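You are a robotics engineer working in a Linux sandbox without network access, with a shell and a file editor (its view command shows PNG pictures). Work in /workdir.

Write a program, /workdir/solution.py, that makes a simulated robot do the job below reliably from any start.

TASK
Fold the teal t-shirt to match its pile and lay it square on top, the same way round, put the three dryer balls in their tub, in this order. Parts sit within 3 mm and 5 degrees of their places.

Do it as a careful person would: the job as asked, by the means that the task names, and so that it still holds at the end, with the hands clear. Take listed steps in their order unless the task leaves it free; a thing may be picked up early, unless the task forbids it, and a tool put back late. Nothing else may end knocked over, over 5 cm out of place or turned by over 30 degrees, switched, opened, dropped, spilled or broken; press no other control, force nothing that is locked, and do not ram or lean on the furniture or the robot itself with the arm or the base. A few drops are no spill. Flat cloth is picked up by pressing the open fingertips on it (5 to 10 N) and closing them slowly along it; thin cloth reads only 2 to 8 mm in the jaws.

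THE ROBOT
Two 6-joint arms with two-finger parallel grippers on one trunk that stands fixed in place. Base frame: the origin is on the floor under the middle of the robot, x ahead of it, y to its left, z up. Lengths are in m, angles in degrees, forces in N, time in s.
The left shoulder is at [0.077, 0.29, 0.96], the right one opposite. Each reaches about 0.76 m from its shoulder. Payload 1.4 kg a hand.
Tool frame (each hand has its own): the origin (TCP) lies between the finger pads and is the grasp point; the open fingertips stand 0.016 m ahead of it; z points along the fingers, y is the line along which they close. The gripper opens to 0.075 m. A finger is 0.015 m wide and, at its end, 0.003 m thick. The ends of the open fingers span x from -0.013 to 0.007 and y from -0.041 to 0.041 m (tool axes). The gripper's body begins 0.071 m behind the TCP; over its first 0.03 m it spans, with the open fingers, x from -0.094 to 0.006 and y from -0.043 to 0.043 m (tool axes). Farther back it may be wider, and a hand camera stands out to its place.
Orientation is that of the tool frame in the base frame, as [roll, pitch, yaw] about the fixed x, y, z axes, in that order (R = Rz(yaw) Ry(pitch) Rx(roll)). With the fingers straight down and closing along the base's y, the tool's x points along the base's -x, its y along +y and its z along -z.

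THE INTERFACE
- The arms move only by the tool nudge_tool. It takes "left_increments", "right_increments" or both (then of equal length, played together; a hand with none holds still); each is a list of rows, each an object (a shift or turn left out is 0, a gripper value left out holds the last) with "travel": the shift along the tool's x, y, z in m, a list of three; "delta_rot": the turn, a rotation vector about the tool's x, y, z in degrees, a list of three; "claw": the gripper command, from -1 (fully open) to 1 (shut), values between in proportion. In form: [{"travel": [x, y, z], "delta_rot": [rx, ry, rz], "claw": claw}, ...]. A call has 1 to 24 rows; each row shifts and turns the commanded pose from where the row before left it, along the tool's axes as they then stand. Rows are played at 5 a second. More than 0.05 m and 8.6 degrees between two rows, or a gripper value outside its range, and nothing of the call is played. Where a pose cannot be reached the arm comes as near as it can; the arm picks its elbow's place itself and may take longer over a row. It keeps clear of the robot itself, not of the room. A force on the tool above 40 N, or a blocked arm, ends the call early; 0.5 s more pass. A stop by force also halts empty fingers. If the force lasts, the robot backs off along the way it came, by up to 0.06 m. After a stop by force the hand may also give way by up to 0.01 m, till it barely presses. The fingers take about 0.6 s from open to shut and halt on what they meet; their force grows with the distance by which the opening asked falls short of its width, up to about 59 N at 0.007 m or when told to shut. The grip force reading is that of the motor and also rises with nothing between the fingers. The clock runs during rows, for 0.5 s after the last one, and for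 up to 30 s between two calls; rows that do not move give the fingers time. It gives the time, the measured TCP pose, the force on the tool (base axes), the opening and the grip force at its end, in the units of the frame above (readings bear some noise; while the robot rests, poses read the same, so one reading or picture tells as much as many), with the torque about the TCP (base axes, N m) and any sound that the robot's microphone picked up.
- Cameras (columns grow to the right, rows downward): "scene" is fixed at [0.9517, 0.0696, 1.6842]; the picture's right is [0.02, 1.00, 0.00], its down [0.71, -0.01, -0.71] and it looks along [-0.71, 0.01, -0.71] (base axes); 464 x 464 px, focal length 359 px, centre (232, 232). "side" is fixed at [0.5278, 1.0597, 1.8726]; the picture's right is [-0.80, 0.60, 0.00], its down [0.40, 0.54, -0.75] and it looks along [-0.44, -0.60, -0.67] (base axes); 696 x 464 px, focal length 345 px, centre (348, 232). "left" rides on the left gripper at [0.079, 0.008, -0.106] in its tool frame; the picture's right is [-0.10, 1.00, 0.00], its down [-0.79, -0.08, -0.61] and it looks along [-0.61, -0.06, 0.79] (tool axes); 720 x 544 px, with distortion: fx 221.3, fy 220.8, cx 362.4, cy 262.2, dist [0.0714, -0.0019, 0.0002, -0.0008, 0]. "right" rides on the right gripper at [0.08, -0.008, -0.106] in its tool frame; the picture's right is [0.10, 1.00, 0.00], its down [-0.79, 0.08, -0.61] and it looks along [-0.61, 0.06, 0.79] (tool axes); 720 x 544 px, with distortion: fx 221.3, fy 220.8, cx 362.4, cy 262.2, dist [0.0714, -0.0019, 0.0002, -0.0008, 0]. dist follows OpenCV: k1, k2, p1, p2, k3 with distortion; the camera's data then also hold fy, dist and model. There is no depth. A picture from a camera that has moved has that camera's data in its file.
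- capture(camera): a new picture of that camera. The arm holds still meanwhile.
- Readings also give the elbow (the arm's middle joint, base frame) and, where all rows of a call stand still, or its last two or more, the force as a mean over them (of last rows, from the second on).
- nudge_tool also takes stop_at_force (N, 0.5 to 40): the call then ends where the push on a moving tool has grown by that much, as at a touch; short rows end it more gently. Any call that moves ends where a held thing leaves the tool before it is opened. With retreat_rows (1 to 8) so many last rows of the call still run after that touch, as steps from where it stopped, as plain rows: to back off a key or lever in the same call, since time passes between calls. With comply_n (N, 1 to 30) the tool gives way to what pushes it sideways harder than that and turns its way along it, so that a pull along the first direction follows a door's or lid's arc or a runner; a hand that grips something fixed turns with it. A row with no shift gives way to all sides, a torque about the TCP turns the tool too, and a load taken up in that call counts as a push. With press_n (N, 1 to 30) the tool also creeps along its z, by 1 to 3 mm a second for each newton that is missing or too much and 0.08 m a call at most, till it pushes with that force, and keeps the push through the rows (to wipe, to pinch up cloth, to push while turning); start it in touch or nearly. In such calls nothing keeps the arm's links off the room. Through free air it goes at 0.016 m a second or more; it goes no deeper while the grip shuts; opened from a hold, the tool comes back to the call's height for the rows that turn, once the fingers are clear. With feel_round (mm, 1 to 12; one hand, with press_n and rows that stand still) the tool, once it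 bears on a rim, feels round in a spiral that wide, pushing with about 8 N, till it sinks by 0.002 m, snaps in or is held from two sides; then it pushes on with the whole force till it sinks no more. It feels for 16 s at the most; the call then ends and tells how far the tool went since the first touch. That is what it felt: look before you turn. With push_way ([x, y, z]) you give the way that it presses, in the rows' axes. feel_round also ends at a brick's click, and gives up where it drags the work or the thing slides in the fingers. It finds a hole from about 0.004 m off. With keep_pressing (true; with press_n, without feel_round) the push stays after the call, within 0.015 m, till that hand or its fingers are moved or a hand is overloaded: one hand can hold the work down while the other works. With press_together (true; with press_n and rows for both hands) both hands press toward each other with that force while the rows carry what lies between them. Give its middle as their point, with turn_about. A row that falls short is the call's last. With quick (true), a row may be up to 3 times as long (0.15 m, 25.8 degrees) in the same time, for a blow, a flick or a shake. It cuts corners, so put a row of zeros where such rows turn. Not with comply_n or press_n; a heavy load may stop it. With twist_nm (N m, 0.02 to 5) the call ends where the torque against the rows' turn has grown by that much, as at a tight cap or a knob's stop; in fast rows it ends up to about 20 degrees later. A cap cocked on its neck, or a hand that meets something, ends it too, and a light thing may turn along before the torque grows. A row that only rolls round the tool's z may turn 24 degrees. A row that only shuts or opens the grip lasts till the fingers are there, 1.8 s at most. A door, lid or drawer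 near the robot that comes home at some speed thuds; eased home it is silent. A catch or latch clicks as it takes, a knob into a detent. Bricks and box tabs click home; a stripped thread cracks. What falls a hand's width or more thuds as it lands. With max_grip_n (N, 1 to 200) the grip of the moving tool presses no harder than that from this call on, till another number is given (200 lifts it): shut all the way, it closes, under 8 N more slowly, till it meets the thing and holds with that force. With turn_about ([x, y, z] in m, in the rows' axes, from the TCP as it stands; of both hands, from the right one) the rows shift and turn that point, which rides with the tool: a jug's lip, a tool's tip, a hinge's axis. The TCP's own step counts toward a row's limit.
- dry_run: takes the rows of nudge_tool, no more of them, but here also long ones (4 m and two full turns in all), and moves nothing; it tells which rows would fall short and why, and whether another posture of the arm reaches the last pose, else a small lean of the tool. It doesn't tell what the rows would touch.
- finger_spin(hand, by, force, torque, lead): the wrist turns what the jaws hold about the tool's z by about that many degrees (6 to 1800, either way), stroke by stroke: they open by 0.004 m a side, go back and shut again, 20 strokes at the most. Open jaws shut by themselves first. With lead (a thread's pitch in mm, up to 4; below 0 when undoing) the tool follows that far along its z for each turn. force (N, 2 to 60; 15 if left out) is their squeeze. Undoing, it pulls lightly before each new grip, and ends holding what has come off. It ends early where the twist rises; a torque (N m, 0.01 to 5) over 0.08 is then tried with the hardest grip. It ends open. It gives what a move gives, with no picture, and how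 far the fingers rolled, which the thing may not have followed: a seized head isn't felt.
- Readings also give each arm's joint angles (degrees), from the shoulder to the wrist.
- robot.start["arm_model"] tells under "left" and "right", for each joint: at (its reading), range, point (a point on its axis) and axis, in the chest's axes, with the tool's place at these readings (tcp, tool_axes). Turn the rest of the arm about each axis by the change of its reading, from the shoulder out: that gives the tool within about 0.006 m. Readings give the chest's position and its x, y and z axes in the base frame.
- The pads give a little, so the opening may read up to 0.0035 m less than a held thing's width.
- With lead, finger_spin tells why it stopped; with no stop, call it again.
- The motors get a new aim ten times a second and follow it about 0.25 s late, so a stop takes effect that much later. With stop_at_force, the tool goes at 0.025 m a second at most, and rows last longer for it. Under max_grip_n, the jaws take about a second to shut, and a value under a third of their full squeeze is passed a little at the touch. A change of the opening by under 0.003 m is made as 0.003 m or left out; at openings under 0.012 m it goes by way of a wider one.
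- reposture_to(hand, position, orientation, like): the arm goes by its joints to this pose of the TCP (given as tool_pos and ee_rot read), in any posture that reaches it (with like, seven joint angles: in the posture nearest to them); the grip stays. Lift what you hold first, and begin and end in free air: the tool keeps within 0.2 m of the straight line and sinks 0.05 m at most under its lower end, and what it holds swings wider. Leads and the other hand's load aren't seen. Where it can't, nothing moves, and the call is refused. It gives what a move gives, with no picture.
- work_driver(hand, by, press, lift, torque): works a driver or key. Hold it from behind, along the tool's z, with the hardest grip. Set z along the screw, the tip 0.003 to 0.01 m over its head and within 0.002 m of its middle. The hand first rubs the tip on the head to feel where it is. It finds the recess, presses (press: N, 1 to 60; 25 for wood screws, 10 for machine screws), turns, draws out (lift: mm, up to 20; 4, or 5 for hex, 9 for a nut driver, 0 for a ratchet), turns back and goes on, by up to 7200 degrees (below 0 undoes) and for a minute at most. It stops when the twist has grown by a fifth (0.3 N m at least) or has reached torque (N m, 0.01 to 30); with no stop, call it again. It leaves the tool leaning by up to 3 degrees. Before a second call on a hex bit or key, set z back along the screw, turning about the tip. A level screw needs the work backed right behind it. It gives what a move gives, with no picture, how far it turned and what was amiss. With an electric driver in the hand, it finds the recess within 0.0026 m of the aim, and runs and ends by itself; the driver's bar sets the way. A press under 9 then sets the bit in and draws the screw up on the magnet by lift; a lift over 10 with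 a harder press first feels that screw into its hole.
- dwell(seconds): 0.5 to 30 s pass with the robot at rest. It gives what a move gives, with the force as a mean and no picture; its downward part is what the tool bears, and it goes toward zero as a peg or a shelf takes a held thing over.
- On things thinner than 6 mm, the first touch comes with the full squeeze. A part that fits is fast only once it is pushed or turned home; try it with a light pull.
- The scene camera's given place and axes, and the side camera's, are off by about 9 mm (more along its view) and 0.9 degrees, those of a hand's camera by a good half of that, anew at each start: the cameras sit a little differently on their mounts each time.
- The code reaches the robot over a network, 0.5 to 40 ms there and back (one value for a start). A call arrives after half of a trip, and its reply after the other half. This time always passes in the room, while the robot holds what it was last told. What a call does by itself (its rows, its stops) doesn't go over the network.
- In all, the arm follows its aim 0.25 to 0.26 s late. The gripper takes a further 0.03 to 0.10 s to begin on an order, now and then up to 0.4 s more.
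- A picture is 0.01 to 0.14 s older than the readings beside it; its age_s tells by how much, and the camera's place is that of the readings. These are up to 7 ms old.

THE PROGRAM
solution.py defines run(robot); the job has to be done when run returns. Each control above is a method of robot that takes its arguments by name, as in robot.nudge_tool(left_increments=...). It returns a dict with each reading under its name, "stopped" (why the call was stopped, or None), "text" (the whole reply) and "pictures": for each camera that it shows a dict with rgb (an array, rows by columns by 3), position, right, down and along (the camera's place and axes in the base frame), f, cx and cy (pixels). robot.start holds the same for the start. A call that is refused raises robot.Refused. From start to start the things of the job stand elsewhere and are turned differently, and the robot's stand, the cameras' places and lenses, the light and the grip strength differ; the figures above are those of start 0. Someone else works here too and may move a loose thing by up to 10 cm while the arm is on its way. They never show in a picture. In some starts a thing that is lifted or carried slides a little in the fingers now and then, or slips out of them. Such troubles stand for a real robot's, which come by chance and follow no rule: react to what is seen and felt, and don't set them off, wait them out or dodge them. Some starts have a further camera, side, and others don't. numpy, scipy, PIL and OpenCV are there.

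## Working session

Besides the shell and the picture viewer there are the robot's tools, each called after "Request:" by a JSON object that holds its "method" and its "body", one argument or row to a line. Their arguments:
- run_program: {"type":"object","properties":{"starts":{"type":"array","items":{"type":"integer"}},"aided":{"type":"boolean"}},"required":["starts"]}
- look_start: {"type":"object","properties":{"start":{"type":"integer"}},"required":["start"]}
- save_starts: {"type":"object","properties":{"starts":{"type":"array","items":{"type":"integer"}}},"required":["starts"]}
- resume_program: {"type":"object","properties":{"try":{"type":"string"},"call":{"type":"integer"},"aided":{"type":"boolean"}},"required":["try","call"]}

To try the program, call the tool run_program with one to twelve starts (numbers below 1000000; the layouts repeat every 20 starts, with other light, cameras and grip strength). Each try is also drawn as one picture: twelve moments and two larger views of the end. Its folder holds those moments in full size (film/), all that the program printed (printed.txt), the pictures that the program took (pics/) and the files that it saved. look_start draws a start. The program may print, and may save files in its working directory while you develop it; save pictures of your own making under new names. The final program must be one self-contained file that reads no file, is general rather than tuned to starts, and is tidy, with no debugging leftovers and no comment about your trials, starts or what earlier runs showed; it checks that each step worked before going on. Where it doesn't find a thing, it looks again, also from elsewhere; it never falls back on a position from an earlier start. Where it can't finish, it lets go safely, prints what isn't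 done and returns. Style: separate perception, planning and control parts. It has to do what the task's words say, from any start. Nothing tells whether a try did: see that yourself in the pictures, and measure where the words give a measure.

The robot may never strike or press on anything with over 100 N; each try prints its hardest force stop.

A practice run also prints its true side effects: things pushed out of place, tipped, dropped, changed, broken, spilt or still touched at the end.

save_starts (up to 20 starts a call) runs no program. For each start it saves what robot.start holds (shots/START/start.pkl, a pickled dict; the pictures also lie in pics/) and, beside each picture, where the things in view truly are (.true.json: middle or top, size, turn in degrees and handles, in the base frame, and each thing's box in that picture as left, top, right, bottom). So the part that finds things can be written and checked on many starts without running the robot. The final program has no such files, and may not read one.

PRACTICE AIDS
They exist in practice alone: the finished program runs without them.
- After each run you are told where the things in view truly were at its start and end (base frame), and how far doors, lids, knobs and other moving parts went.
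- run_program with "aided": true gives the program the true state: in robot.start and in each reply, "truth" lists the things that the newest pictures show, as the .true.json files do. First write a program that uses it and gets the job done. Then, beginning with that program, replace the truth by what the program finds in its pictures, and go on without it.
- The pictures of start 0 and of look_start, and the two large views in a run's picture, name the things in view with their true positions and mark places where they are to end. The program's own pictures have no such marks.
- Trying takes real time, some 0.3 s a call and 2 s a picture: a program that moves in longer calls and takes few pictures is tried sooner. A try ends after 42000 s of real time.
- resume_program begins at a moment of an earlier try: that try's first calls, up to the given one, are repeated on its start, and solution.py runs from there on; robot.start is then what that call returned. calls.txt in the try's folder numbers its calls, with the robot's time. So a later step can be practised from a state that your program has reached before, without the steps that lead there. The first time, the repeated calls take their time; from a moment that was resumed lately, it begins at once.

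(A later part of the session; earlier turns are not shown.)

```bash
cd /workdir; cat src/30_motion.py src/32_plans.py src/40_control.py
```

```text
# ======================================================================================
# Planning: what the arms can reach, and the rows that take them there
# ======================================================================================

SHOULDER = {"left": np.array([0.06, 0.3, 0.96]), "right": np.array([0.06, -0.3, 0.96])}
UPPER_ARM, FOREARM, WRIST_LINK = 0.264, 0.252, 0.074
WRIST_IN_TOOL = np.array([-0.0434, 0.0, -0.1666])
CHEST_FRONT, CHEST_TOP = 0.125, 0.97
ROW_TIME = 0.2
# Spheres (x, y, z, radius in the tool frame) that enclose the camera, the gripper's body and the wrist.
HAND_SPHERES = np.array([[0.079, 0, -0.110, 0.026], [-0.066, 0.02, -0.092, 0.030], [-0.066, -0.02, -0.092, 0.030],
                         [-0.020, 0.02, -0.092, 0.030], [-0.020, -0.02, -0.092, 0.030],
                         [-0.043, 0, -0.160, 0.042], [-0.043, 0, -0.230, 0.042]])


def bearing(hand, place):
    place = np.asarray(place)
    return np.degrees(np.arctan2(place[..., 1] - SHOULDER[hand][1], place[..., 0] - SHOULDER[hand][0]))


def reach_margin(hand, places, axes):
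    """Room, in about degrees, that the joints have left at these tool poses; below 0 out of reach."""
    wrist = places + axes @ WRIST_IN_TOOL - SHOULDER[hand]
    radius = np.hypot(wrist[..., 0], wrist[..., 1])
    out = np.stack([wrist[..., 0] / radius, wrist[..., 1] / radius, np.zeros_like(radius)], -1)
    side = np.cross([0, 0, 1.0], out)
    fingers = axes[..., 2]
    swing = np.arcsin(np.clip((fingers * side).sum(-1), -1, 1))
    pitch = np.arctan2((fingers * out).sum(-1), fingers[..., 2]) % (2 * np.pi)
    forward = radius - 0.02 - WRIST_LINK * np.sin(pitch)
    upward = wrist[..., 2] - WRIST_LINK * np.cos(pitch)
    span = np.hypot(forward, upward)
    elbow = np.arccos(np.clip((span ** 2 - UPPER_ARM ** 2 - FOREARM ** 2) / (2 * UPPER_ARM * FOREARM), -1, 1))
    shoulder = np.arctan2(forward, upward) - np.arctan2(FOREARM * np.sin(elbow), UPPER_ARM + FOREARM * np.cos(elbow))
    link = out * np.sin(pitch)[..., None] + np.array([0, 0, 1.0]) * np.cos(pitch)[..., None]
    unrolled = np.cross(side, link)
    roll = np.arctan2((axes[..., 0] * np.cross(fingers, unrolled)).sum(-1), (axes[..., 0] * unrolled).sum(-1))
    joints = np.degrees([1.53 - abs(pitch - shoulder - elbow - 0.24), 1.53 - abs(swing), 2.05 - abs(roll),
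                         shoulder + 1.5, 2.05 - shoulder, 2.75 - elbow])
    return np.minimum(joints.min(0) - 1.0, (UPPER_ARM + FOREARM - 0.006 - span) * 500)


def hand_spheres(places, axes):
    """Centres of the hand's spheres, shaped (..., sphere, 3)."""
    return np.asarray(places)[..., None, :] + np.swapaxes(axes @ HAND_SPHERES[:, :3].T, -1, -2)


def room_for(places, axes, floor, obstacles):
    """The least gap between the hand's body and the floor, the robot's chest or the obstacles (spheres)."""
    centres, radii = hand_spheres(places, axes), HAND_SPHERES[:, 3]
    gaps = [centres[..., 2] - floor + 0.005, np.maximum(centres[..., 0] - CHEST_FRONT, centres[..., 2] - CHEST_TOP)]
    gaps += [np.linalg.norm(centres - sphere[:3], axis=-1) - sphere[3] for sphere in obstacles]
    return (np.min(gaps, axis=0) - radii).min(-1)


def lean_into_reach(hand, places, wishes):
    """The wished attitudes along a path, each leant out from the shoulder by as little as its reach needs."""
    leans = np.arange(0.0, 131.0, 2.0)
    pivots = -np.stack([-np.sin(np.radians(bearing(hand, places))), np.cos(np.radians(bearing(hand, places))),
                        np.zeros(len(places))], -1)
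    turns = Rotation.from_rotvec((pivots[:, None] * leans[:, None]).reshape(-1, 3), degrees=True).as_matrix()
    axes = turns.reshape(len(places), -1, 3, 3) @ wishes.as_matrix()[:, None]
    reachable = reach_margin(hand, places[:, None], axes) > 1.0
    if not reachable.any(1).all():
        raise Trouble(f"the {hand} hand cannot reach {places[~reachable.any(1)][0].round(2)}")
    return Rotation.from_rotvec(pivots * leans[reachable.argmax(1), None], degrees=True) * wishes


def plan_rows(starts, paths, speeds):
    """Poses, one a row, along paths that the hands go together.

    starts: hand -> (place, attitude, wished attitude); paths: hand -> [(place, wished attitude)];
    speeds: m/s for each leg."""
    shares = np.linspace(0, 1, 13)[1:]
    quick = max(speeds) > 0.24
    steps = np.repeat(speeds, len(shares)) * ROW_TIME
    tracks, durations = {}, np.full(len(steps), 1e-4)
    for hand, path in paths.items():
        place, turn, wish = starts[hand]
        corners = np.array([place] + [point for point, _ in path])
        stations = (np.arange(len(path))[:, None] + shares).ravel()
        places = np.column_stack([np.interp(stations, range(len(corners)), column) for column in corners.T])
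        wishes = Slerp(range(len(corners)), Rotation.concatenate([wish] + [w for _, w in path]))(stations)
        turns = Rotation.concatenate([turn, lean_into_reach(hand, places, wishes)])
        places = np.vstack([place, places])
        turned = np.degrees((turns[:-1].inv() * turns[1:]).magnitude())
        durations = np.max([durations, np.linalg.norm(np.diff(places, axis=0), axis=1) / steps,
                            turned / (20.0 if quick else 8.2)], axis=0)
        tracks[hand] = places, turns
    legs = durations.reshape(len(speeds), -1)
    clock = np.r_[0, np.cumsum(legs * (np.ceil(legs.sum(1) - 0.02).clip(1) / legs.sum(1))[:, None])]
    ticks = np.minimum(np.arange(1, round(clock[-1]) + 1), clock[-1])
    return {hand: (np.column_stack([np.interp(ticks, clock, column) for column in places.T]), Slerp(clock, turns)(ticks))
            for hand, (places, turns) in tracks.items()}, quick


def fingertip_offset(axes):
    """From the TCP to the middle of the fingertips' lowest edge."""
    lowest = -0.003 - 0.009 * np.clip(axes[..., 2, 0] / 0.2, -1, 1)
    return axes[..., 0] * lowest[..., None] + axes[..., 2] * 0.016


ATTITUDES = attitude(*[grid.ravel() for grid in np.meshgrid(
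    np.arange(-180, 180, 7.5), np.r_[0:46:3, 50:81:6], np.arange(-180, 180, 30.0))])


def choose_attitude(hand, tip, floor, obstacles=(), jaws=None, slack=25.0, like=None, tilt=1.0, above=0.07):
    """The best attitude for working with the fingertips at tip, and a little above it; None if there is none.

    The hand stays clear of the floor and of the obstacles (spheres). Its jaws close about along the heading jaws
    and stand no more than tilt degrees off level; like is an attitude to stay near."""
    axes = ATTITUDES.as_matrix()
    fit = np.flatnonzero(np.abs(axes[:, 2, 1]) < np.sin(np.radians(tilt)) + 1e-6)
    axes = axes[fit]
    places = tip - fingertip_offset(axes)
    margin = np.minimum(reach_margin(hand, places - [0, 0, 0.012], axes), reach_margin(hand, places + [0, 0, above], axes))
    clearance = room_for(places, axes, floor, obstacles)
    lean, slant = np.degrees(np.arccos(np.clip(-axes[:, 2, 2], -1, 1))), np.degrees(np.arcsin(np.abs(axes[:, 2, 1]).clip(0, 1)))
    roll = wrap(np.degrees(np.arctan2(-axes[:, 1, 0], -axes[:, 0, 0])) - bearing(hand, tip))
    cost = (lean / 25) ** 2 + (slant / 25) ** 2 + (roll / 110) ** 4 + 3 / (1 + margin.clip(0))
    cost += 3 * (1 - clearance / 0.035).clip(0) ** 2
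    if jaws is not None:
        cost += (wrap(np.degrees(np.arctan2(axes[:, 1, 1], axes[:, 0, 1])) - jaws, 180) / slack) ** 2
    if like is not None:
        cost += (np.degrees((ATTITUDES[fit] * like.inv()).magnitude()) / 40) ** 2
    cost[(margin < 1.5) | (clearance < 0.012)] = np.inf
    return ATTITUDES[fit[cost.argmin()]] if np.isfinite(cost.min()) else None


# ======================================================================================
# Planning: where to take hold of the shirt, and where to carry it
# ======================================================================================

PINCH_OPENING = 0.044


@dataclass
class Grip:
    """A pinch at the cloth's outline: one finger goes on the cloth, a bite inward from the edge."""
    edge: np.ndarray
    inward: np.ndarray
    bite: float = 0.026

    @property
    def spot(self):
        return self.edge + self.bite * self.inward

    def between_fingers(self, turn):
        jaws = unit(turn.apply([0, 1, 0])[:2])
        return self.spot - jaws * np.sign(jaws @ self.inward) * PINCH_OPENING / 2


def grip_near(cloth, place, **options):
    """A grip at the point of the outline nearest to a place."""
    rim, places = cloth.rim, cloth.places
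    edge = rim[np.linalg.norm(rim - place, axis=1).argmin()]
    return Grip(edge, unit(places[np.linalg.norm(places - edge, axis=1) < 0.04].mean(0) - edge), **options)


def grip_at_tip(cloth, place, outward, radius=0.06, **options):
    """A grip at the point that sticks out farthest along outward, near a place."""
    rim = cloth.rim
    apart = np.linalg.norm(rim - place, axis=1)
    rim = rim[apart < max(radius, apart.min() + 0.02)]
    height = rim @ unit(outward)
    return grip_near(cloth, rim[height > height.max() - 0.004].mean(0), **options)


def grip_farthest(cloth, place):
    rim = cloth.rim
    tip = rim[np.linalg.norm(rim - place, axis=1).argmax()]
    return grip_at_tip(cloth, tip, tip - place, 0.03)


def pinch_attitude(hand, grip, floor, obstacles):
    return choose_attitude(hand, at(grip.spot - grip.inward * PINCH_OPENING / 2, floor), floor, obstacles,
                           jaws=heading_of(grip.inward))


def carry_pose(hand, tip, heading, lean, floor, obstacles):
    """A pose with the fingertips at tip and the fingers about down at this heading, as far as reach and room allow."""
    out = bearing(hand, tip)
    wish = attitude(out + np.clip(wrap(heading - out), -95, 95), lean)
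    place = tip - fingertip_offset(wish.as_matrix())
    for _ in range(2):
        turn = lean_into_reach(hand, place[None], Rotation.concatenate([wish]))[0]
        place = tip - fingertip_offset(turn.as_matrix())
    if room_for(place, turn.as_matrix(), floor, obstacles) > 0.012:
        return place, wish
    turn = choose_attitude(hand, tip, floor, obstacles, like=turn, tilt=90, above=0.03)
    if turn is None:
        raise Trouble(f"the {hand} hand has no room at {tip.round(2)}")
    return tip - fingertip_offset(turn.as_matrix()), turn


def pair_places(middle, span, trail_heading, height):
    """Places of both hands, span apart and square to a heading, the left hand on its left."""
    across = left_of(way_of(trail_heading)) * span / 2
    return {"left": at(middle + across, height), "right": at(middle - across, height)}


def fold_arc(start, end, base, rise=0.85):
    """Places that carry a pinched edge over to the far side of a fold without dragging what lies flat."""
    half = distance(start[:2], end[:2]) / 2
    return [at(start[:2] + share * (end[:2] - start[:2]), max(base + rise * half * height, base + 0.022))
            for share, height in ((0.2, 0.55), (0.5, 1.0), (0.8, 0.6), (1.0, 0.0))]


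# ======================================================================================
# Control: the arms and their fingers
# ======================================================================================

FULL_OPENING = 0.075


def claw_for(opening):
    return float(np.clip(1 - 2 * opening / FULL_OPENING, -1, 1))


class Arms:
    """Moves the hands to places in the base frame, keeping track of the poses they were last told."""

    def __init__(self, robot):
        self.robot = robot
        self.reading = robot.start
        self.aim = {hand: (self.place(hand), self.turn(hand)) for hand in HANDS}
        self.wish = {hand: self.turn(hand) for hand in HANDS}

    @property
    def time(self):
        return self.reading["t"]

    def place(self, hand):
        return np.array(self.reading[f"{hand}_tool_pos"], float)

    def turn(self, hand):
        return Rotation.from_euler("xyz", self.reading[f"{hand}_ee_rot"], degrees=True)

    def opening(self, hand):
        return self.reading[f"{hand}_gripper_width"]

    def lag(self, hand):
        """How far the hand stands off the place it was told."""
        return self.place(hand) - self.aim[hand][0]

    def spheres(self, hand):
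        return np.column_stack([hand_spheres(self.place(hand), self.turn(hand).as_matrix()), HAND_SPHERES[:, 3]])

    def plan(self, paths, speed):
        """Rows for paths of places, or of (place, attitude); a place alone keeps the attitude."""
        full = {}
        for hand, path in paths.items():
            full[hand], wish = [], self.wish[hand]
            for point in path:
                place, wish = point if isinstance(point, tuple) else (point, wish)
                full[hand].append((np.array(place, float), wish))
        legs = len(next(iter(full.values())))
        poses, quick = plan_rows({hand: (*self.aim[hand], self.wish[hand]) for hand in paths}, full,
                                 np.broadcast_to(speed, legs))
        rows = {}
        for hand, (places, turns) in poses.items():
            before = Rotation.concatenate([self.aim[hand][1], turns])[:-1].inv()
            travels = before.apply(np.diff(np.vstack([self.aim[hand][0], places]), axis=0))
            rows[hand] = [{"travel": travel.tolist(), "delta_rot": turn.tolist()}
                          for travel, turn in zip(travels, (before * turns).as_rotvec(degrees=True))]
        return rows, poses, {hand: path[-1][1] for hand, path in full.items()}, quick

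    def move(self, paths, speed=0.5, opening=None, rest=0, **options):
        rows, poses, wishes, quick = self.plan(paths, speed)
        count = len(next(iter(rows.values())))
        for hand in rows:
            if opening is not None:
                rows[hand][0]["claw"] = claw_for(opening)
            rows[hand] += [{"travel": [0.0, 0.0, 0.0]}] * rest
        if quick:
            options["quick"] = True
        for first in range(0, count + rest, 24):
            self.send({hand: rows[hand][first:first + 24] for hand in rows}, **options)
            last = min(first + 24, count) - 1
            for hand, (places, turns) in poses.items():
                self.aim[hand] = places[last], turns[last]
        self.wish.update(wishes)

    def grip(self, hands, opening, **options):
        self.send({hand: [{"claw": claw_for(opening)}] for hand in hands}, **options)

    def wait(self, seconds):
        self.reading = self.robot.dwell(seconds=seconds)

    def send(self, rows, **options):
        try:
            self.reading = self.robot.nudge_tool(**{f"{hand}_increments": rows[hand] for hand in rows}, **options)
        except self.robot.Refused as refusal:
            raise Trouble(f"a move was refused: {refusal}") from refusal
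        if self.reading["stopped"] or "out of reach" in self.reading["text"]:
            for hand in rows:
                self.aim[hand], self.wish[hand] = (self.place(hand), self.turn(hand)), self.turn(hand)
            raise Trouble(self.reading["stopped"] or "a hand fell short of its aim")
```

```bash
cd /workdir; cat src/50_handling.py; cat exp/b2.py
```

```text
# ======================================================================================
# Control: looking about, and handling cloth
# ======================================================================================

# Poses (place, lean) from which a hand's camera shows the near and the far part of its side of the table.
LOOKOUTS = {"left": [((0.26, 0.22, 1.07), 19), ((0.42, 0.22, 1.07), 22)],
            "right": [((0.26, -0.36, 1.07), 19), ((0.42, -0.25, 1.07), 22)]}
FINGER_LENGTH = 0.016
HOVER = 0.07


class Bench:
    """The robot at its table: what it knows of the place, and the ways in which it handles cloth."""

    def __init__(self, robot):
        self.arms = Arms(robot)
        self.eyes = Eyes(robot, self.arms)
        self.start_views = {hand: View(robot.start["pictures"][hand], self.arms.place(hand), self.arms.turn(hand),
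                                       self.arms.opening(hand)) for hand in HANDS}
        self.table = self.pile = self.lay = None
        self.balls, self.holding = [], set()

    # Looking

    def go_to_lookouts(self, hands, index):
        self.arms.move({hand: [(LOOKOUTS[hand][index][0], attitude(0, LOOKOUTS[hand][index][1]))] for hand in hands},
                       0.7, opening=FULL_OPENING, rest=1)

    def survey(self):
        """Put the cameras right, and find the table, the pile and the balls."""
        views = {hand: [self.start_views[hand]] for hand in HANDS}
        for index in (1, 0):
            self.go_to_lookouts(HANDS, index)
            for hand in HANDS:
                views[hand].append(self.eyes.shoot(hand))
        for hand in HANDS:
            self.eyes.calibrate(hand, views[hand])
        both = views["left"][1:] + views["right"][1:]
        height = find_table_height(both)
        table, pile = find_table(both, height), find_pile(views["right"][1:], height + 0.03)
        if table is None or pile is None:
            raise Trouble("the table with the balls, or the pile, is not in sight")
        rgb, seen = from_above(both, WORK_AREA, height)
        bare = places_of(WORK_AREA, morph(WORK_AREA, is_wood(rgb) & seen, cv2.MORPH_ERODE, 0.07))
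        spot = bare[np.linalg.norm(bare - (0.4, 0.45), axis=1).argmin()]
        heights = self.feel_heights({"left": at(spot, height), "right": at(pile.middle, pile.height)})
        self.table = find_table(both + [views[hand][0] for hand in HANDS], heights["left"])
        self.pile = find_pile(views["right"][1:], heights["right"])
        self.balls = find_balls(views["right"][1:], self.table.height + 0.033)

    def feel_heights(self, places):
        """Lower the shut fingers onto surfaces that are about at these places; gives the surfaces' heights."""
        arms, heights = self.arms, {}
        arms.move({hand: [(place + (0, 0, 0.12), attitude(bearing(hand, place), 8)), place + (0, 0, 0.04)]
                   for hand, place in places.items()}, (0.5, 0.15), opening=0.02, rest=1)
        sag = {hand: arms.lag(hand)[2] for hand in places}
        for _ in range(12):
            arms.move({hand: [arms.aim[hand][0] - (0, 0, 0.007)] for hand in places if hand not in heights}, 0.035)
            heights.update({hand: arms.place(hand)[2] - FINGER_LENGTH for hand in places
                            if hand not in heights and arms.lag(hand)[2] - sag[hand] > 0.007})
            if len(heights) == len(places):
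                break
        arms.move({hand: [arms.aim[hand][0] + (0, 0, 0.12)] for hand in places}, 0.4)
        if len(heights) < len(places):
            raise Trouble("no surface where it was seen")
        return heights

    def shirt_in(self, views):
        cloths = [cloth for cloth in find_cloths(views, self.table.height + 0.004)
                  if distance(cloth.places.mean(0), self.pile.middle) > 0.14]
        if not cloths:
            raise Trouble("the shirt is not in sight")
        return cloths[0]

    def look_at_shirt(self):
        self.go_to_lookouts(HANDS, 0)
        views = [self.eyes.look("left")]
        self.go_to_lookouts(["left"], 1)
        return self.shirt_in(views + [self.eyes.look("left")])

    # Handling

    def obstacles(self, hand):
        spheres = [np.r_[ball, BALL_RADIUS] for ball in self.balls]
        return spheres + (list(self.arms.spheres(OTHER[hand])) if OTHER[hand] in self.holding else [])

    def tip(self, hand):
        return self.arms.place(hand) + fingertip_offset(self.arms.turn(hand).as_matrix())

    def heading(self, hand):
        return heading_of(self.arms.turn(hand).apply([0, 1, 0])) - 90

    def pinch(self, grips, cloth, turns=None):
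        """Take the cloth at these grips, after a closer look at each; gives the grips as they then were."""
        arms, floor, turns = self.arms, self.table.height, dict(turns or {})

        def over(hand, height):
            return at(grips[hand].between_fingers(turns[hand]), floor + height) - fingertip_offset(turns[hand].as_matrix())

        for hand in grips:
            others = [np.column_stack([hand_spheres(over(other, 0), turns[other].as_matrix()), HAND_SPHERES[:, 3]])
                      for other in turns if other != hand]
            turns[hand] = turns.get(hand) or pinch_attitude(hand, grips[hand], floor, self.obstacles(hand) + list(*others))
            if turns[hand] is None:
                raise Trouble(f"the {hand} hand cannot pinch at {grips[hand].edge.round(2)}")
        arms.move({hand: [(over(hand, 0.15), turns[hand]), over(hand, HOVER)] for hand in grips}, (0.6, 0.3),
                  opening=PINCH_OPENING, rest=1)
        grips = {hand: self.look_closer(hand, grip, cloth) for hand, grip in grips.items()}
        arms.move({hand: [over(hand, 0.018), over(hand, -0.009)] for hand in grips}, (0.14, 0.034))
        self.holding |= set(grips)
        arms.grip(grips, 0.0)
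        self.check_hold()
        return grips

    def look_closer(self, hand, grip, cloth):
        grid = Grid(grip.edge - 0.12, grip.edge + 0.12)
        near = find_cloths([self.eyes.look(hand)], self.table.height + 0.004, grid, 0.0005)
        if not near:
            raise Trouble("the shirt is no longer where it was")
        shift, misfit = find_shift(cloth, near[0], grip.edge)
        if misfit > 0.22:
            raise Trouble("the shirt is no longer where it was")
        return Grip(grip.edge + shift, grip.inward, grip.bite)

    def check_hold(self):
        empty = [hand for hand in self.holding if self.arms.opening(hand) < 0.0008]
        if empty:
            raise Trouble(f"the {empty[0]} hand holds no cloth")

    def paths(self, stations, headings, lean):
        balls = [np.r_[ball, BALL_RADIUS] for ball in self.balls]
        return {hand: [carry_pose(hand, station[hand], headings[hand], lean, self.table.height, balls)
                       for station in stations] for hand in stations[0]}

    def carry(self, stations, speeds, headings, lean=0.0, **options):
        """Move the holding hands through stations, each a place for every hand's fingertips."""
        self.arms.move(self.paths(stations, headings, lean), speeds, **options)
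        self.check_hold()

    def first_in_reach(self, routes, headings, lean=0.0):
        """The first of these lists of stations that the hands can go through."""
        for stations in routes:
            try:
                self.arms.plan(self.paths(stations, headings, lean), 0.2)
                return stations
            except Trouble:
                continue
        raise Trouble("the hands cannot reach that far")

    def let_go(self, opening=0.03):
        arms, hands = self.arms, sorted(self.holding)
        self.holding = set()
        if hands:
            arms.grip(hands, opening)
            arms.move({hand: [arms.aim[hand][0] + (0, 0, 0.03), arms.aim[hand][0] + (0, 0, 0.12)] for hand in hands}, (0.15, 0.45))

    def trail_out(self):
        """Hang the shirt from the left hand and draw it out along the table, which leaves its lowest tip at the far end."""
        table = self.table
        first, last = np.array([table.near + 0.12, table.right + 0.02]), np.array([table.near + 0.19, table.left - 0.06])
        path = [at((self.tip("left")[:2] + first) / 2, table.height + 0.45), at(first, table.height + 0.6),
                at(last - (0, 0.04), table.height + 0.06), at(last, table.height + 0.02)]
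        self.carry([{"left": place} for place in path], (0.45, 0.45, 0.3, 0.15), {"left": self.heading("left")})

    def hang(self, depth, widest):
        """Lift the shirt clear with both hands and draw it taut; gives the hands' span and their headings."""
        table, tips = self.table, {hand: self.tip(hand) for hand in HANDS}
        across = (tips["left"] - tips["right"])[:2]
        headings = {hand: self.heading(hand) + 90 - heading_of(across) for hand in HANDS}
        span, height = float(np.linalg.norm(across)), table.height + depth + 0.05
        middle = np.array([table.near + 0.14, max(table.right + 0.23, table.right + 0.03 + widest / 2)])
        self.arms.move({hand: [self.arms.aim[hand][0] + (0, 0, 0.08)] for hand in HANDS}, 0.2)
        self.carry([pair_places(middle, span, 0, height)], 0.4, headings)
        while span < widest:
            span += 0.02
            self.carry([pair_places(middle, span, 0, height)], 0.1, headings)
            stretch = distance(self.tip("left"), self.tip("right"))
            if span - stretch > 0.014:
                span = stretch
                break
        return span, headings

    def lay_down(self, hung, start, end, side, depth, drop=0.012, speed=0.25):
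        """Lay the hanging shirt on the table by drawing it from start to end, both measured ahead of the robot."""
        span, headings = hung
        way = np.sign(end - start)
        routes = ([pair_places(np.array([ahead, side]), span, 0, self.table.height + height) for ahead, height in
                   ((start + cut * way, depth + 0.02), (end - 0.04 * way, drop + 0.05), (end, drop))]
                  for cut in np.arange(0, 0.15, 0.015))
        self.carry(self.first_in_reach(routes, headings), (0.3, speed, 0.12), headings)
        self.lay = Lay(np.array([end, side]), span, np.array([-way, 0.0]))
def truth_spread(bot,cloth,lay):
    t=bot.thing('teal t-shirt')
    if not t: return find_spread(cloth,lay)
    P=np.array(t[0]['own_corners']+[t[0]['neck']])[:,:2]; Q=np.array([(-HEM[0],0),HEM,SLEEVE_TIP,(-SLEEVE_TIP[0],SLEEVE_TIP[1]),(0,0.435)])
    cost=lambda g:min(np.minimum(np.linalg.norm(g.place(Q*(m,1))-P,axis=1),0.15)@[1,1,.6,.6,1] for m in(1,-1))/4.2
    G=sorted(spread_guesses(lay),key=cost); s=find_spread(cloth,lay,G[:12]); u=find_spread(cloth,lay)
    bot.note('spread truth: ov %.2f err %.3f dbl %d | blind: ov %.2f err %.3f dbl %d'%(s.overlap,cost(s),s.doubled,u.overlap,cost(u),u.doubled),'open',t[0].get('lies_open'),'print %.4f'%(cloth.printed.sum()*4e-6))
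    return u if cost(u)<cost(s)+0.012 else s
def say_truth(bot,tag):
    t=bot.thing('teal t-shirt')
    if t: bot.note(tag,(np.array(t[0]['own_corners']+[t[0]['neck']])*100).round().astype(int).tolist(),t[0].get('lies_open'),t[0].get('top_z'))
class Exp(Bench):
    def __init__(s,bot): super().__init__(bot); s.bot=bot
    def shots(s):
        for c in ('scene','side'):
            if c in s.bot.start['pictures']: s.bot.capture(camera=c)
    def clip(s,h,p,hd): o=bearing(h,p); return o+np.clip(wrap(hd-o),-88,88)
    def look(s):
        s.cloth=s.look_at_shirt(); say_truth(s.bot,'seen'); return s.cloth
    def look_closer(s,hand,grip,cloth):
        g=super().look_closer(hand,grip,cloth); s.bot.note('closer',hand,g.edge.round(3),((g.edge-grip.edge)*1000).round()); return g
    def pinch(s,*a,**k):
        try: return super().pinch(*a,**k)
        finally: s.bot.note('pinched',[(h,s.arms.opening(h),(s.arms.lag(h)*1000).round().tolist()) for h in s.holding])
    def tips(s):
        cloth=s.look(); c=cloth.places.mean(0); rim=cloth.rim; rim=rim[(rim[:,0]<0.6)&(rim[:,0]>0.25)&((rim-c)[:,0]<0.03)]
        tip=rim[np.linalg.norm(rim-c,axis=1).argmax()]; grip=grip_at_tip(cloth,tip,tip-c,0.02)
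        for k in range(4):
            s.pinch({'left':grip},cloth); s.trail_out()
            s.arms.move({'right':[((0.29,-0.03,1.05),attitude(20,16))]},0.7,rest=1); cloth=s.shirt_in([s.eyes.look('right')]); s.shots()
            grip=grip_farthest(cloth,s.arms.place('left')[:2]); n=distance(grip.edge,s.arms.place('left')[:2]); s.bot.note('trail %.3f'%n,grip.edge.round(3)); say_truth(s.bot,'trail')
            if (n>0.49 or k>=1 and n>0.45 or k==3) and pinch_attitude('right',grip,s.table.height,s.obstacles('right')): break
            s.let_go(); s.go_to_lookouts(['right'],0)
        s.pinch({'right':grip},cloth); hung=s.hang(0.38,0.56); s.shots(); say_truth(s.bot,'hung %.3f'%hung[0]); s.lay_down(hung,0.19,0.57,max(0.23,hung[0]/2-0.02),0.33,0.03); s.let_go()
    def marks(s,kind,u):
        sp=s.spread; cloth=s.cloth; G=[]
        for m in (1,-1):
            if kind=='Sh':
                p=np.array([m*u,np.interp(u,[NECK[0],SHOULDER_SEAM[0],SLEEVE_TIP[0]],[NECK[1],SHOULDER_SEAM[1],SLEEVE_TIP[1]])]); G.append(grip_near(cloth,sp.place(p),bite=0.022))
            else:
                p,o=(np.array(HEM)*(m,1),(m,-1)) if kind=='Hem' else (np.array(SLEEVE_TIP)*(m,1),(m,0.2)); G.append(grip_at_tip(cloth,sp.place(p),sp.place(p)-sp.place(p-0.06*unit(o))))
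        G.sort(key=lambda g:-g.edge[1]); return G
    def hold(s,kind,style,u=0.15):
        s.look(); s.spread=truth_spread(s.bot,s.cloth,s.lay); G=s.marks(kind,u); z=s.table.height
        if abs(G[0].edge[1]-G[1].edge[1])<0.1: G.sort(key=lambda g:-g.edge[0])
        for k in range(3):
            if kind=='Hem' and not pinch_attitude('right',G[1],z,s.obstacles('right')): G=[grip_near(s.cloth,g.edge+[-0.025,0.01*m]) for g,m in zip(G,(1,-1))]
        if style=='twist': G=[Grip(g.edge+0.014*g.inward-0.022*left_of(g.inward),left_of(g.inward),0.044) for g in G]
        if not pinch_attitude('right',G[1],z,s.obstacles('right')): G=G[::-1]
        if distance(G[0].edge,G[1].edge)<0.14: raise Trouble('same point')
        s.pinch(dict(zip(HANDS,G)),s.cloth); depth={'Sh':0.43-(u-0.15)*0.6,'Hem':0.44,'Sl':0.35}[kind]
        if style=='drag':
            st={h:s.tip(h) for h in HANDS}; d=0.215+s.lay.middle[0]*0+0.45-s.spread.place((0,0.))[0]; w={h:[d,0.004*k,0.03] for h,k in zip(HANDS,(1,-1))}
            s.carry([{h:st[h]+[0,0,0.025] for h in HANDS},{h:st[h]+w[h] for h in HANDS}],0.1,{h:s.heading(h) for h in HANDS})
            s.lay=Lay((s.tip('left')+s.tip('right'))[:2]/2,distance(s.tip('left'),s.tip('right')),np.array([-1.,0])); s.let_go(); return
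        hung=s.hang(depth,{'Sh':2*u+0.01,'Hem':0.33,'Sl':0.52}[kind]); s.shots(); s.eyes.look('left'); say_truth(s.bot,'hung %.3f'%hung[0])
        span,hd=hung; side=0.16; P=lambda x,h:pair_places(np.array([x,side]),span,0,z+h); end=0.27 if kind=='Sh' else 0.24
        if style=='twist':
            hd={'left':hd['left']-90,'right':hd['right']+90}; s.carry([P(0.36,depth+0.05)],0.2,hd,rest=2); s.shots(); hung=span,hd; style='toward'
        if style=='away': s.lay_down(hung,0.19,0.58 if kind=='Sl' else 0.63,max(0.17,span/2-0.02),depth-0.03,0.035)
        if style=='toward': s.lay_down(hung,0.69,end+0.01*(u>0.17),side,depth-0.02)
        if style=='edge': s.lay_down(hung,0.66,0.228,side,depth-0.02)
        if style=='fling':
            s.carry([P(0.27,depth+0.03)],0.3,hd,rest=1); end=end if kind=='Sh' else 0.28
            s.carry([P(0.62,depth),P(0.48,0.2),P(end+0.03,0.05),P(end,0.012)],(0.6,0.6,0.45,0.15),hd); s.lay=Lay(np.array([end,side]),span,np.array([1.,0]))
        if style=='swap':
            mid=lambda y,h:pair_places(np.array([0.41,y]),span,90,z+h); hd={h:hd[h]+45 for h in HANDS}
            s.carry([pair_places(np.array([0.40,0.15]),span,45,z+0.47),mid(0.2,0.45),mid(0.2,0.25),mid(0.05,0.06),mid(0.02,0.02)],0.3,hd); s.lay=Lay(np.array([0.41,0.02]),span,np.array([0,1.]))
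        if style in('toward','fling','edge'): s.eyes.look('left')
        s.let_go()
    def fold_over(s,grips,side,w):
        f=s.frame; out=side*left_of(f.way); a=s.arms; grips=s.pinch(grips,s.cloth); paths={}
        for h,g in grips.items():
            d=(g.spot-f.middle)@out-w[h]; st=s.tip(h); tgt=g.spot-2*max(d,0.015)*out; paths[h]=fold_arc(st,tgt,s.table.height); s.bot.note('fold',h,g.spot.round(3),tgt.round(3))
        s.carry([{h:paths[h][i] for h in paths} for i in range(4)],0.16,{h:s.heading(h) for h in paths}); s.let_go(); s.look()
    def sides(s,v):
        s.look(); sp=truth_spread(s.bot,s.cloth,s.lay); way=unit(sp.place((0,0.45))-sp.place((0,0.))); s.frame=f=Box(sp.place((0,0.225)),way,0.45,0.33,0.75)
        if way[0]>-0.8: raise Trouble('not collar near')
        for side in (1,-1):
            out=side*left_of(way)
            def sleeve(): return grip_at_tip(s.cloth,f.place(0.1,side*0.24),out,0.09)
            def hem():
                c=grip_at_tip(s.cloth,f.place(-0.225,side*0.165),out-way); g=grip_near(s.cloth,c.edge+0.03*way+0.01*out); return Grip(g.edge,-out,0.02)
            wh=(0.095,0.085)[v%2]; hs='right' if side==1 else 'left'
            if side==1 and v%4<2: s.fold_over({'right':sleeve(),'left':hem()},side,{'right':0.103,'left':wh})
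            else:
                for k in ((0,1) if v%3 else (1,0)):
                    if k==0: s.fold_over({hs:sleeve()},side,{hs:0.103})
                    else: s.fold_over({'left':hem()},side,{'left':wh})
    def cross(s,v):
        cloth=s.cloth; b=box_around(cloth.places,(-1,0),0.75); a=s.arms; yaw=wrap(heading_of(b.way)-180); s.bot.note('strip',b); z=s.table.height
        G={h:grip_near(cloth,b.place(b.length/2,k*0.08)) for h,k in zip(HANDS,(-1,1))}; G={h:Grip(g.edge,-b.way,0.03) for h,g in G.items()}
        hd={h:s.clip(h,G[h].spot,yaw+k) for h,k in zip(HANDS,(-90,90))}; G=s.pinch(G,cloth,{h:attitude(hd[h],20) for h in HANDS})
        mid=(G['left'].spot+G['right'].spot)/2; span=distance(G['left'].spot,G['right'].spot); hem=b.place(-b.length/2,0); l=(hem-mid)@-b.way; want=min(0.30,l)
        for hgt in np.arange(0.1,0.3,0.005):
            fl=0.2
            for _ in range(30): A=0.6*max(fl,0.01); fl=0.5*fl+0.5*(l-np.sqrt(hgt**2+2*A*hgt))
            if A*np.arccosh(1+hgt/A)+fl<want: break
        P=lambda d,h:pair_places(mid-d*b.way,span,yaw,z+h)
        s.carry([P(0,hgt)],0.2,hd,20,rest=1); s.eyes.look('left'); s.eyes.look('right'); say_truth(s.bot,'apex %.3f'%hgt); t=s.bot.thing('teal t-shirt')
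        got=(np.array(t[0]['own_corners'])[:2,:2].mean(0)-mid)@-b.way if t else want; s.bot.note('hem want %.3f got %.3f'%(want,got)); got=np.clip(got,0.24,0.33)
        top=0.235; end=min(got+2*top+0.012-(l+0.03)-0.03,0.62-mid[0]); r=top-0.03
        s.carry([P(end-r,0.88*r),P(end-0.4*r,0.42*r),P(end,0.03)],0.16,hd,20); s.let_go(); s.look()
    def transport(s,v):
        cloth=s.cloth; b=box_around(cloth.places,(1,0),0.76); a=s.arms; yaw=heading_of(b.way); s.bot.note('packet',b); z=s.table.height
        s.go_to_lookouts(['right'],1); V=[s.eyes.look('right')]; s.go_to_lookouts(['right'],0); p=s.pile=find_pile(V+[s.eyes.look('right')],s.pile.height) or s.pile; py=heading_of(p.way); s.bot.note('pile',p)
        if v%2==0:
            G={h:Grip(grip_near(cloth,b.place(-b.length/2,k*0.07)).edge,b.way,0.028) for h,k in zip(HANDS,(1,-1))}; hd={'left':-80,'right':80}; lean=24
        else:
            G={h:Grip(grip_near(cloth,b.place(-b.length/2+0.022,k*b.width/2)).edge,-k*left_of(b.way),0.026) for h,k in zip(HANDS,(1,-1))}; hd={'left':-20,'right':10}; lean=0
        G=s.pinch(G,cloth,{h:attitude(s.clip(h,G[h].spot,yaw+hd[h]),lean) for h in HANDS}); mid=(G['left'].spot+G['right'].spot)/2; span=distance(G['left'].spot,G['right'].spot)+(0 if v%2==0 else 0.012)
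        loc=b.local(mid); end=p.place(*loc); depth=b.length/2-loc[0]; top=p.height; hd={h:hd[h]+py for h in HANDS}
        P=lambda d,h:pair_places(end+d*p.way,span,py,top+h)
        depth=min(depth,0.24)
        s.carry([pair_places(mid+0.5*depth*b.way,span,yaw,z+0.8*depth),pair_places(mid+0.3*depth*b.way,span,yaw,top+depth+0.07)],0.2,hd,lean,rest=1)
        R=s.first_in_reach(([P(0.04,depth+0.08),P(far,depth+0.02),P(far,depth-0.02),P(0.35*far,0.5*depth),P(0.015,0.05),P(0,0.018)] for far in np.arange(depth+0.02,0,-0.01)),hd,lean); s.bot.note('far',R[1],'depth',depth)
        s.carry(R[:2],(0.25,0.15),hd,lean); s.shots(); s.carry(R[2:],0.12,hd,lean); s.let_go()
        s.go_to_lookouts(HANDS,1); s.eyes.look('right'); s.go_to_lookouts(HANDS,0); s.eyes.look('right'); s.shots(); s.bot.note(s.bot.thing('teal t-shirt'),s.bot.thing('folded teal t-shirt'))
E_=[('Sl','edge'),('Hem','drag')]
SCRIPTS=[[('Sh','toward'),('Sh','toward')],[('Sh','fling'),('Sh','fling',0.19)],E_,[('Sl','away'),('Hem','away'),('Sh','twist',0.12)],
         [('Sh','away'),('Hem','away')]+E_,E_+[('Sh','toward')],[('Sh','edge',0.2),('Hem','drag')],[('Sl','edge'),('Hem','swap'),('Hem','away')]+E_,
         E_+[('Sh','twist',0.11)],[('Sh','edge',0.2),('Hem','away')],[('Sl','fling'),('Hem','away'),('Sh','edge',0.2),('Hem','drag')],E_]
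def main(bot):
    e=Exp(bot); v=bot.number%12; e.survey(); bot.note(e.table,e.pile,np.round(e.balls,3).tolist())
    steps=[('tips',)]+[('hold',*a) for a in SCRIPTS[v]]+[('sides',v),('cross',v),('transport',v//2)]
    for name,*a in steps:
        for attempt in range(2):
            bot.note('==',name,*a,'min %.0f'%((time.time()-bot.t0)/60))
            try: getattr(e,name)(*a); break
            except Trouble as t:
                bot.note('TROUBLE',t); high=e.holding and max(e.arms.place(h)[2] for h in e.holding)>0.9
                if high:
                    if len(e.holding)==2 and min(e.arms.opening(h) for h in HANDS)>0.0008: e.lay_down((distance(e.tip('left'),e.tip('right')),{'left':0,'right':0}),0.3,0.5,0.2,0.3,0.05)
                    else: e.arms.move({h:[at(np.clip(e.arms.aim[h][0][:2],(0.35,-0.02),(0.5,0.5)),0.85)] for h in e.holding},0.3)
                e.let_go()
                if high and name=='hold': e.tips()
                elif name!='tips': e.look()
def run(robot):
    bot=Logged(robot,95)
    try: main(bot)
    except BaseException: bot.note(traceback.format_exc()); print('failed')
    print('min %.0f'%((time.time()-bot.t0)/60))
```

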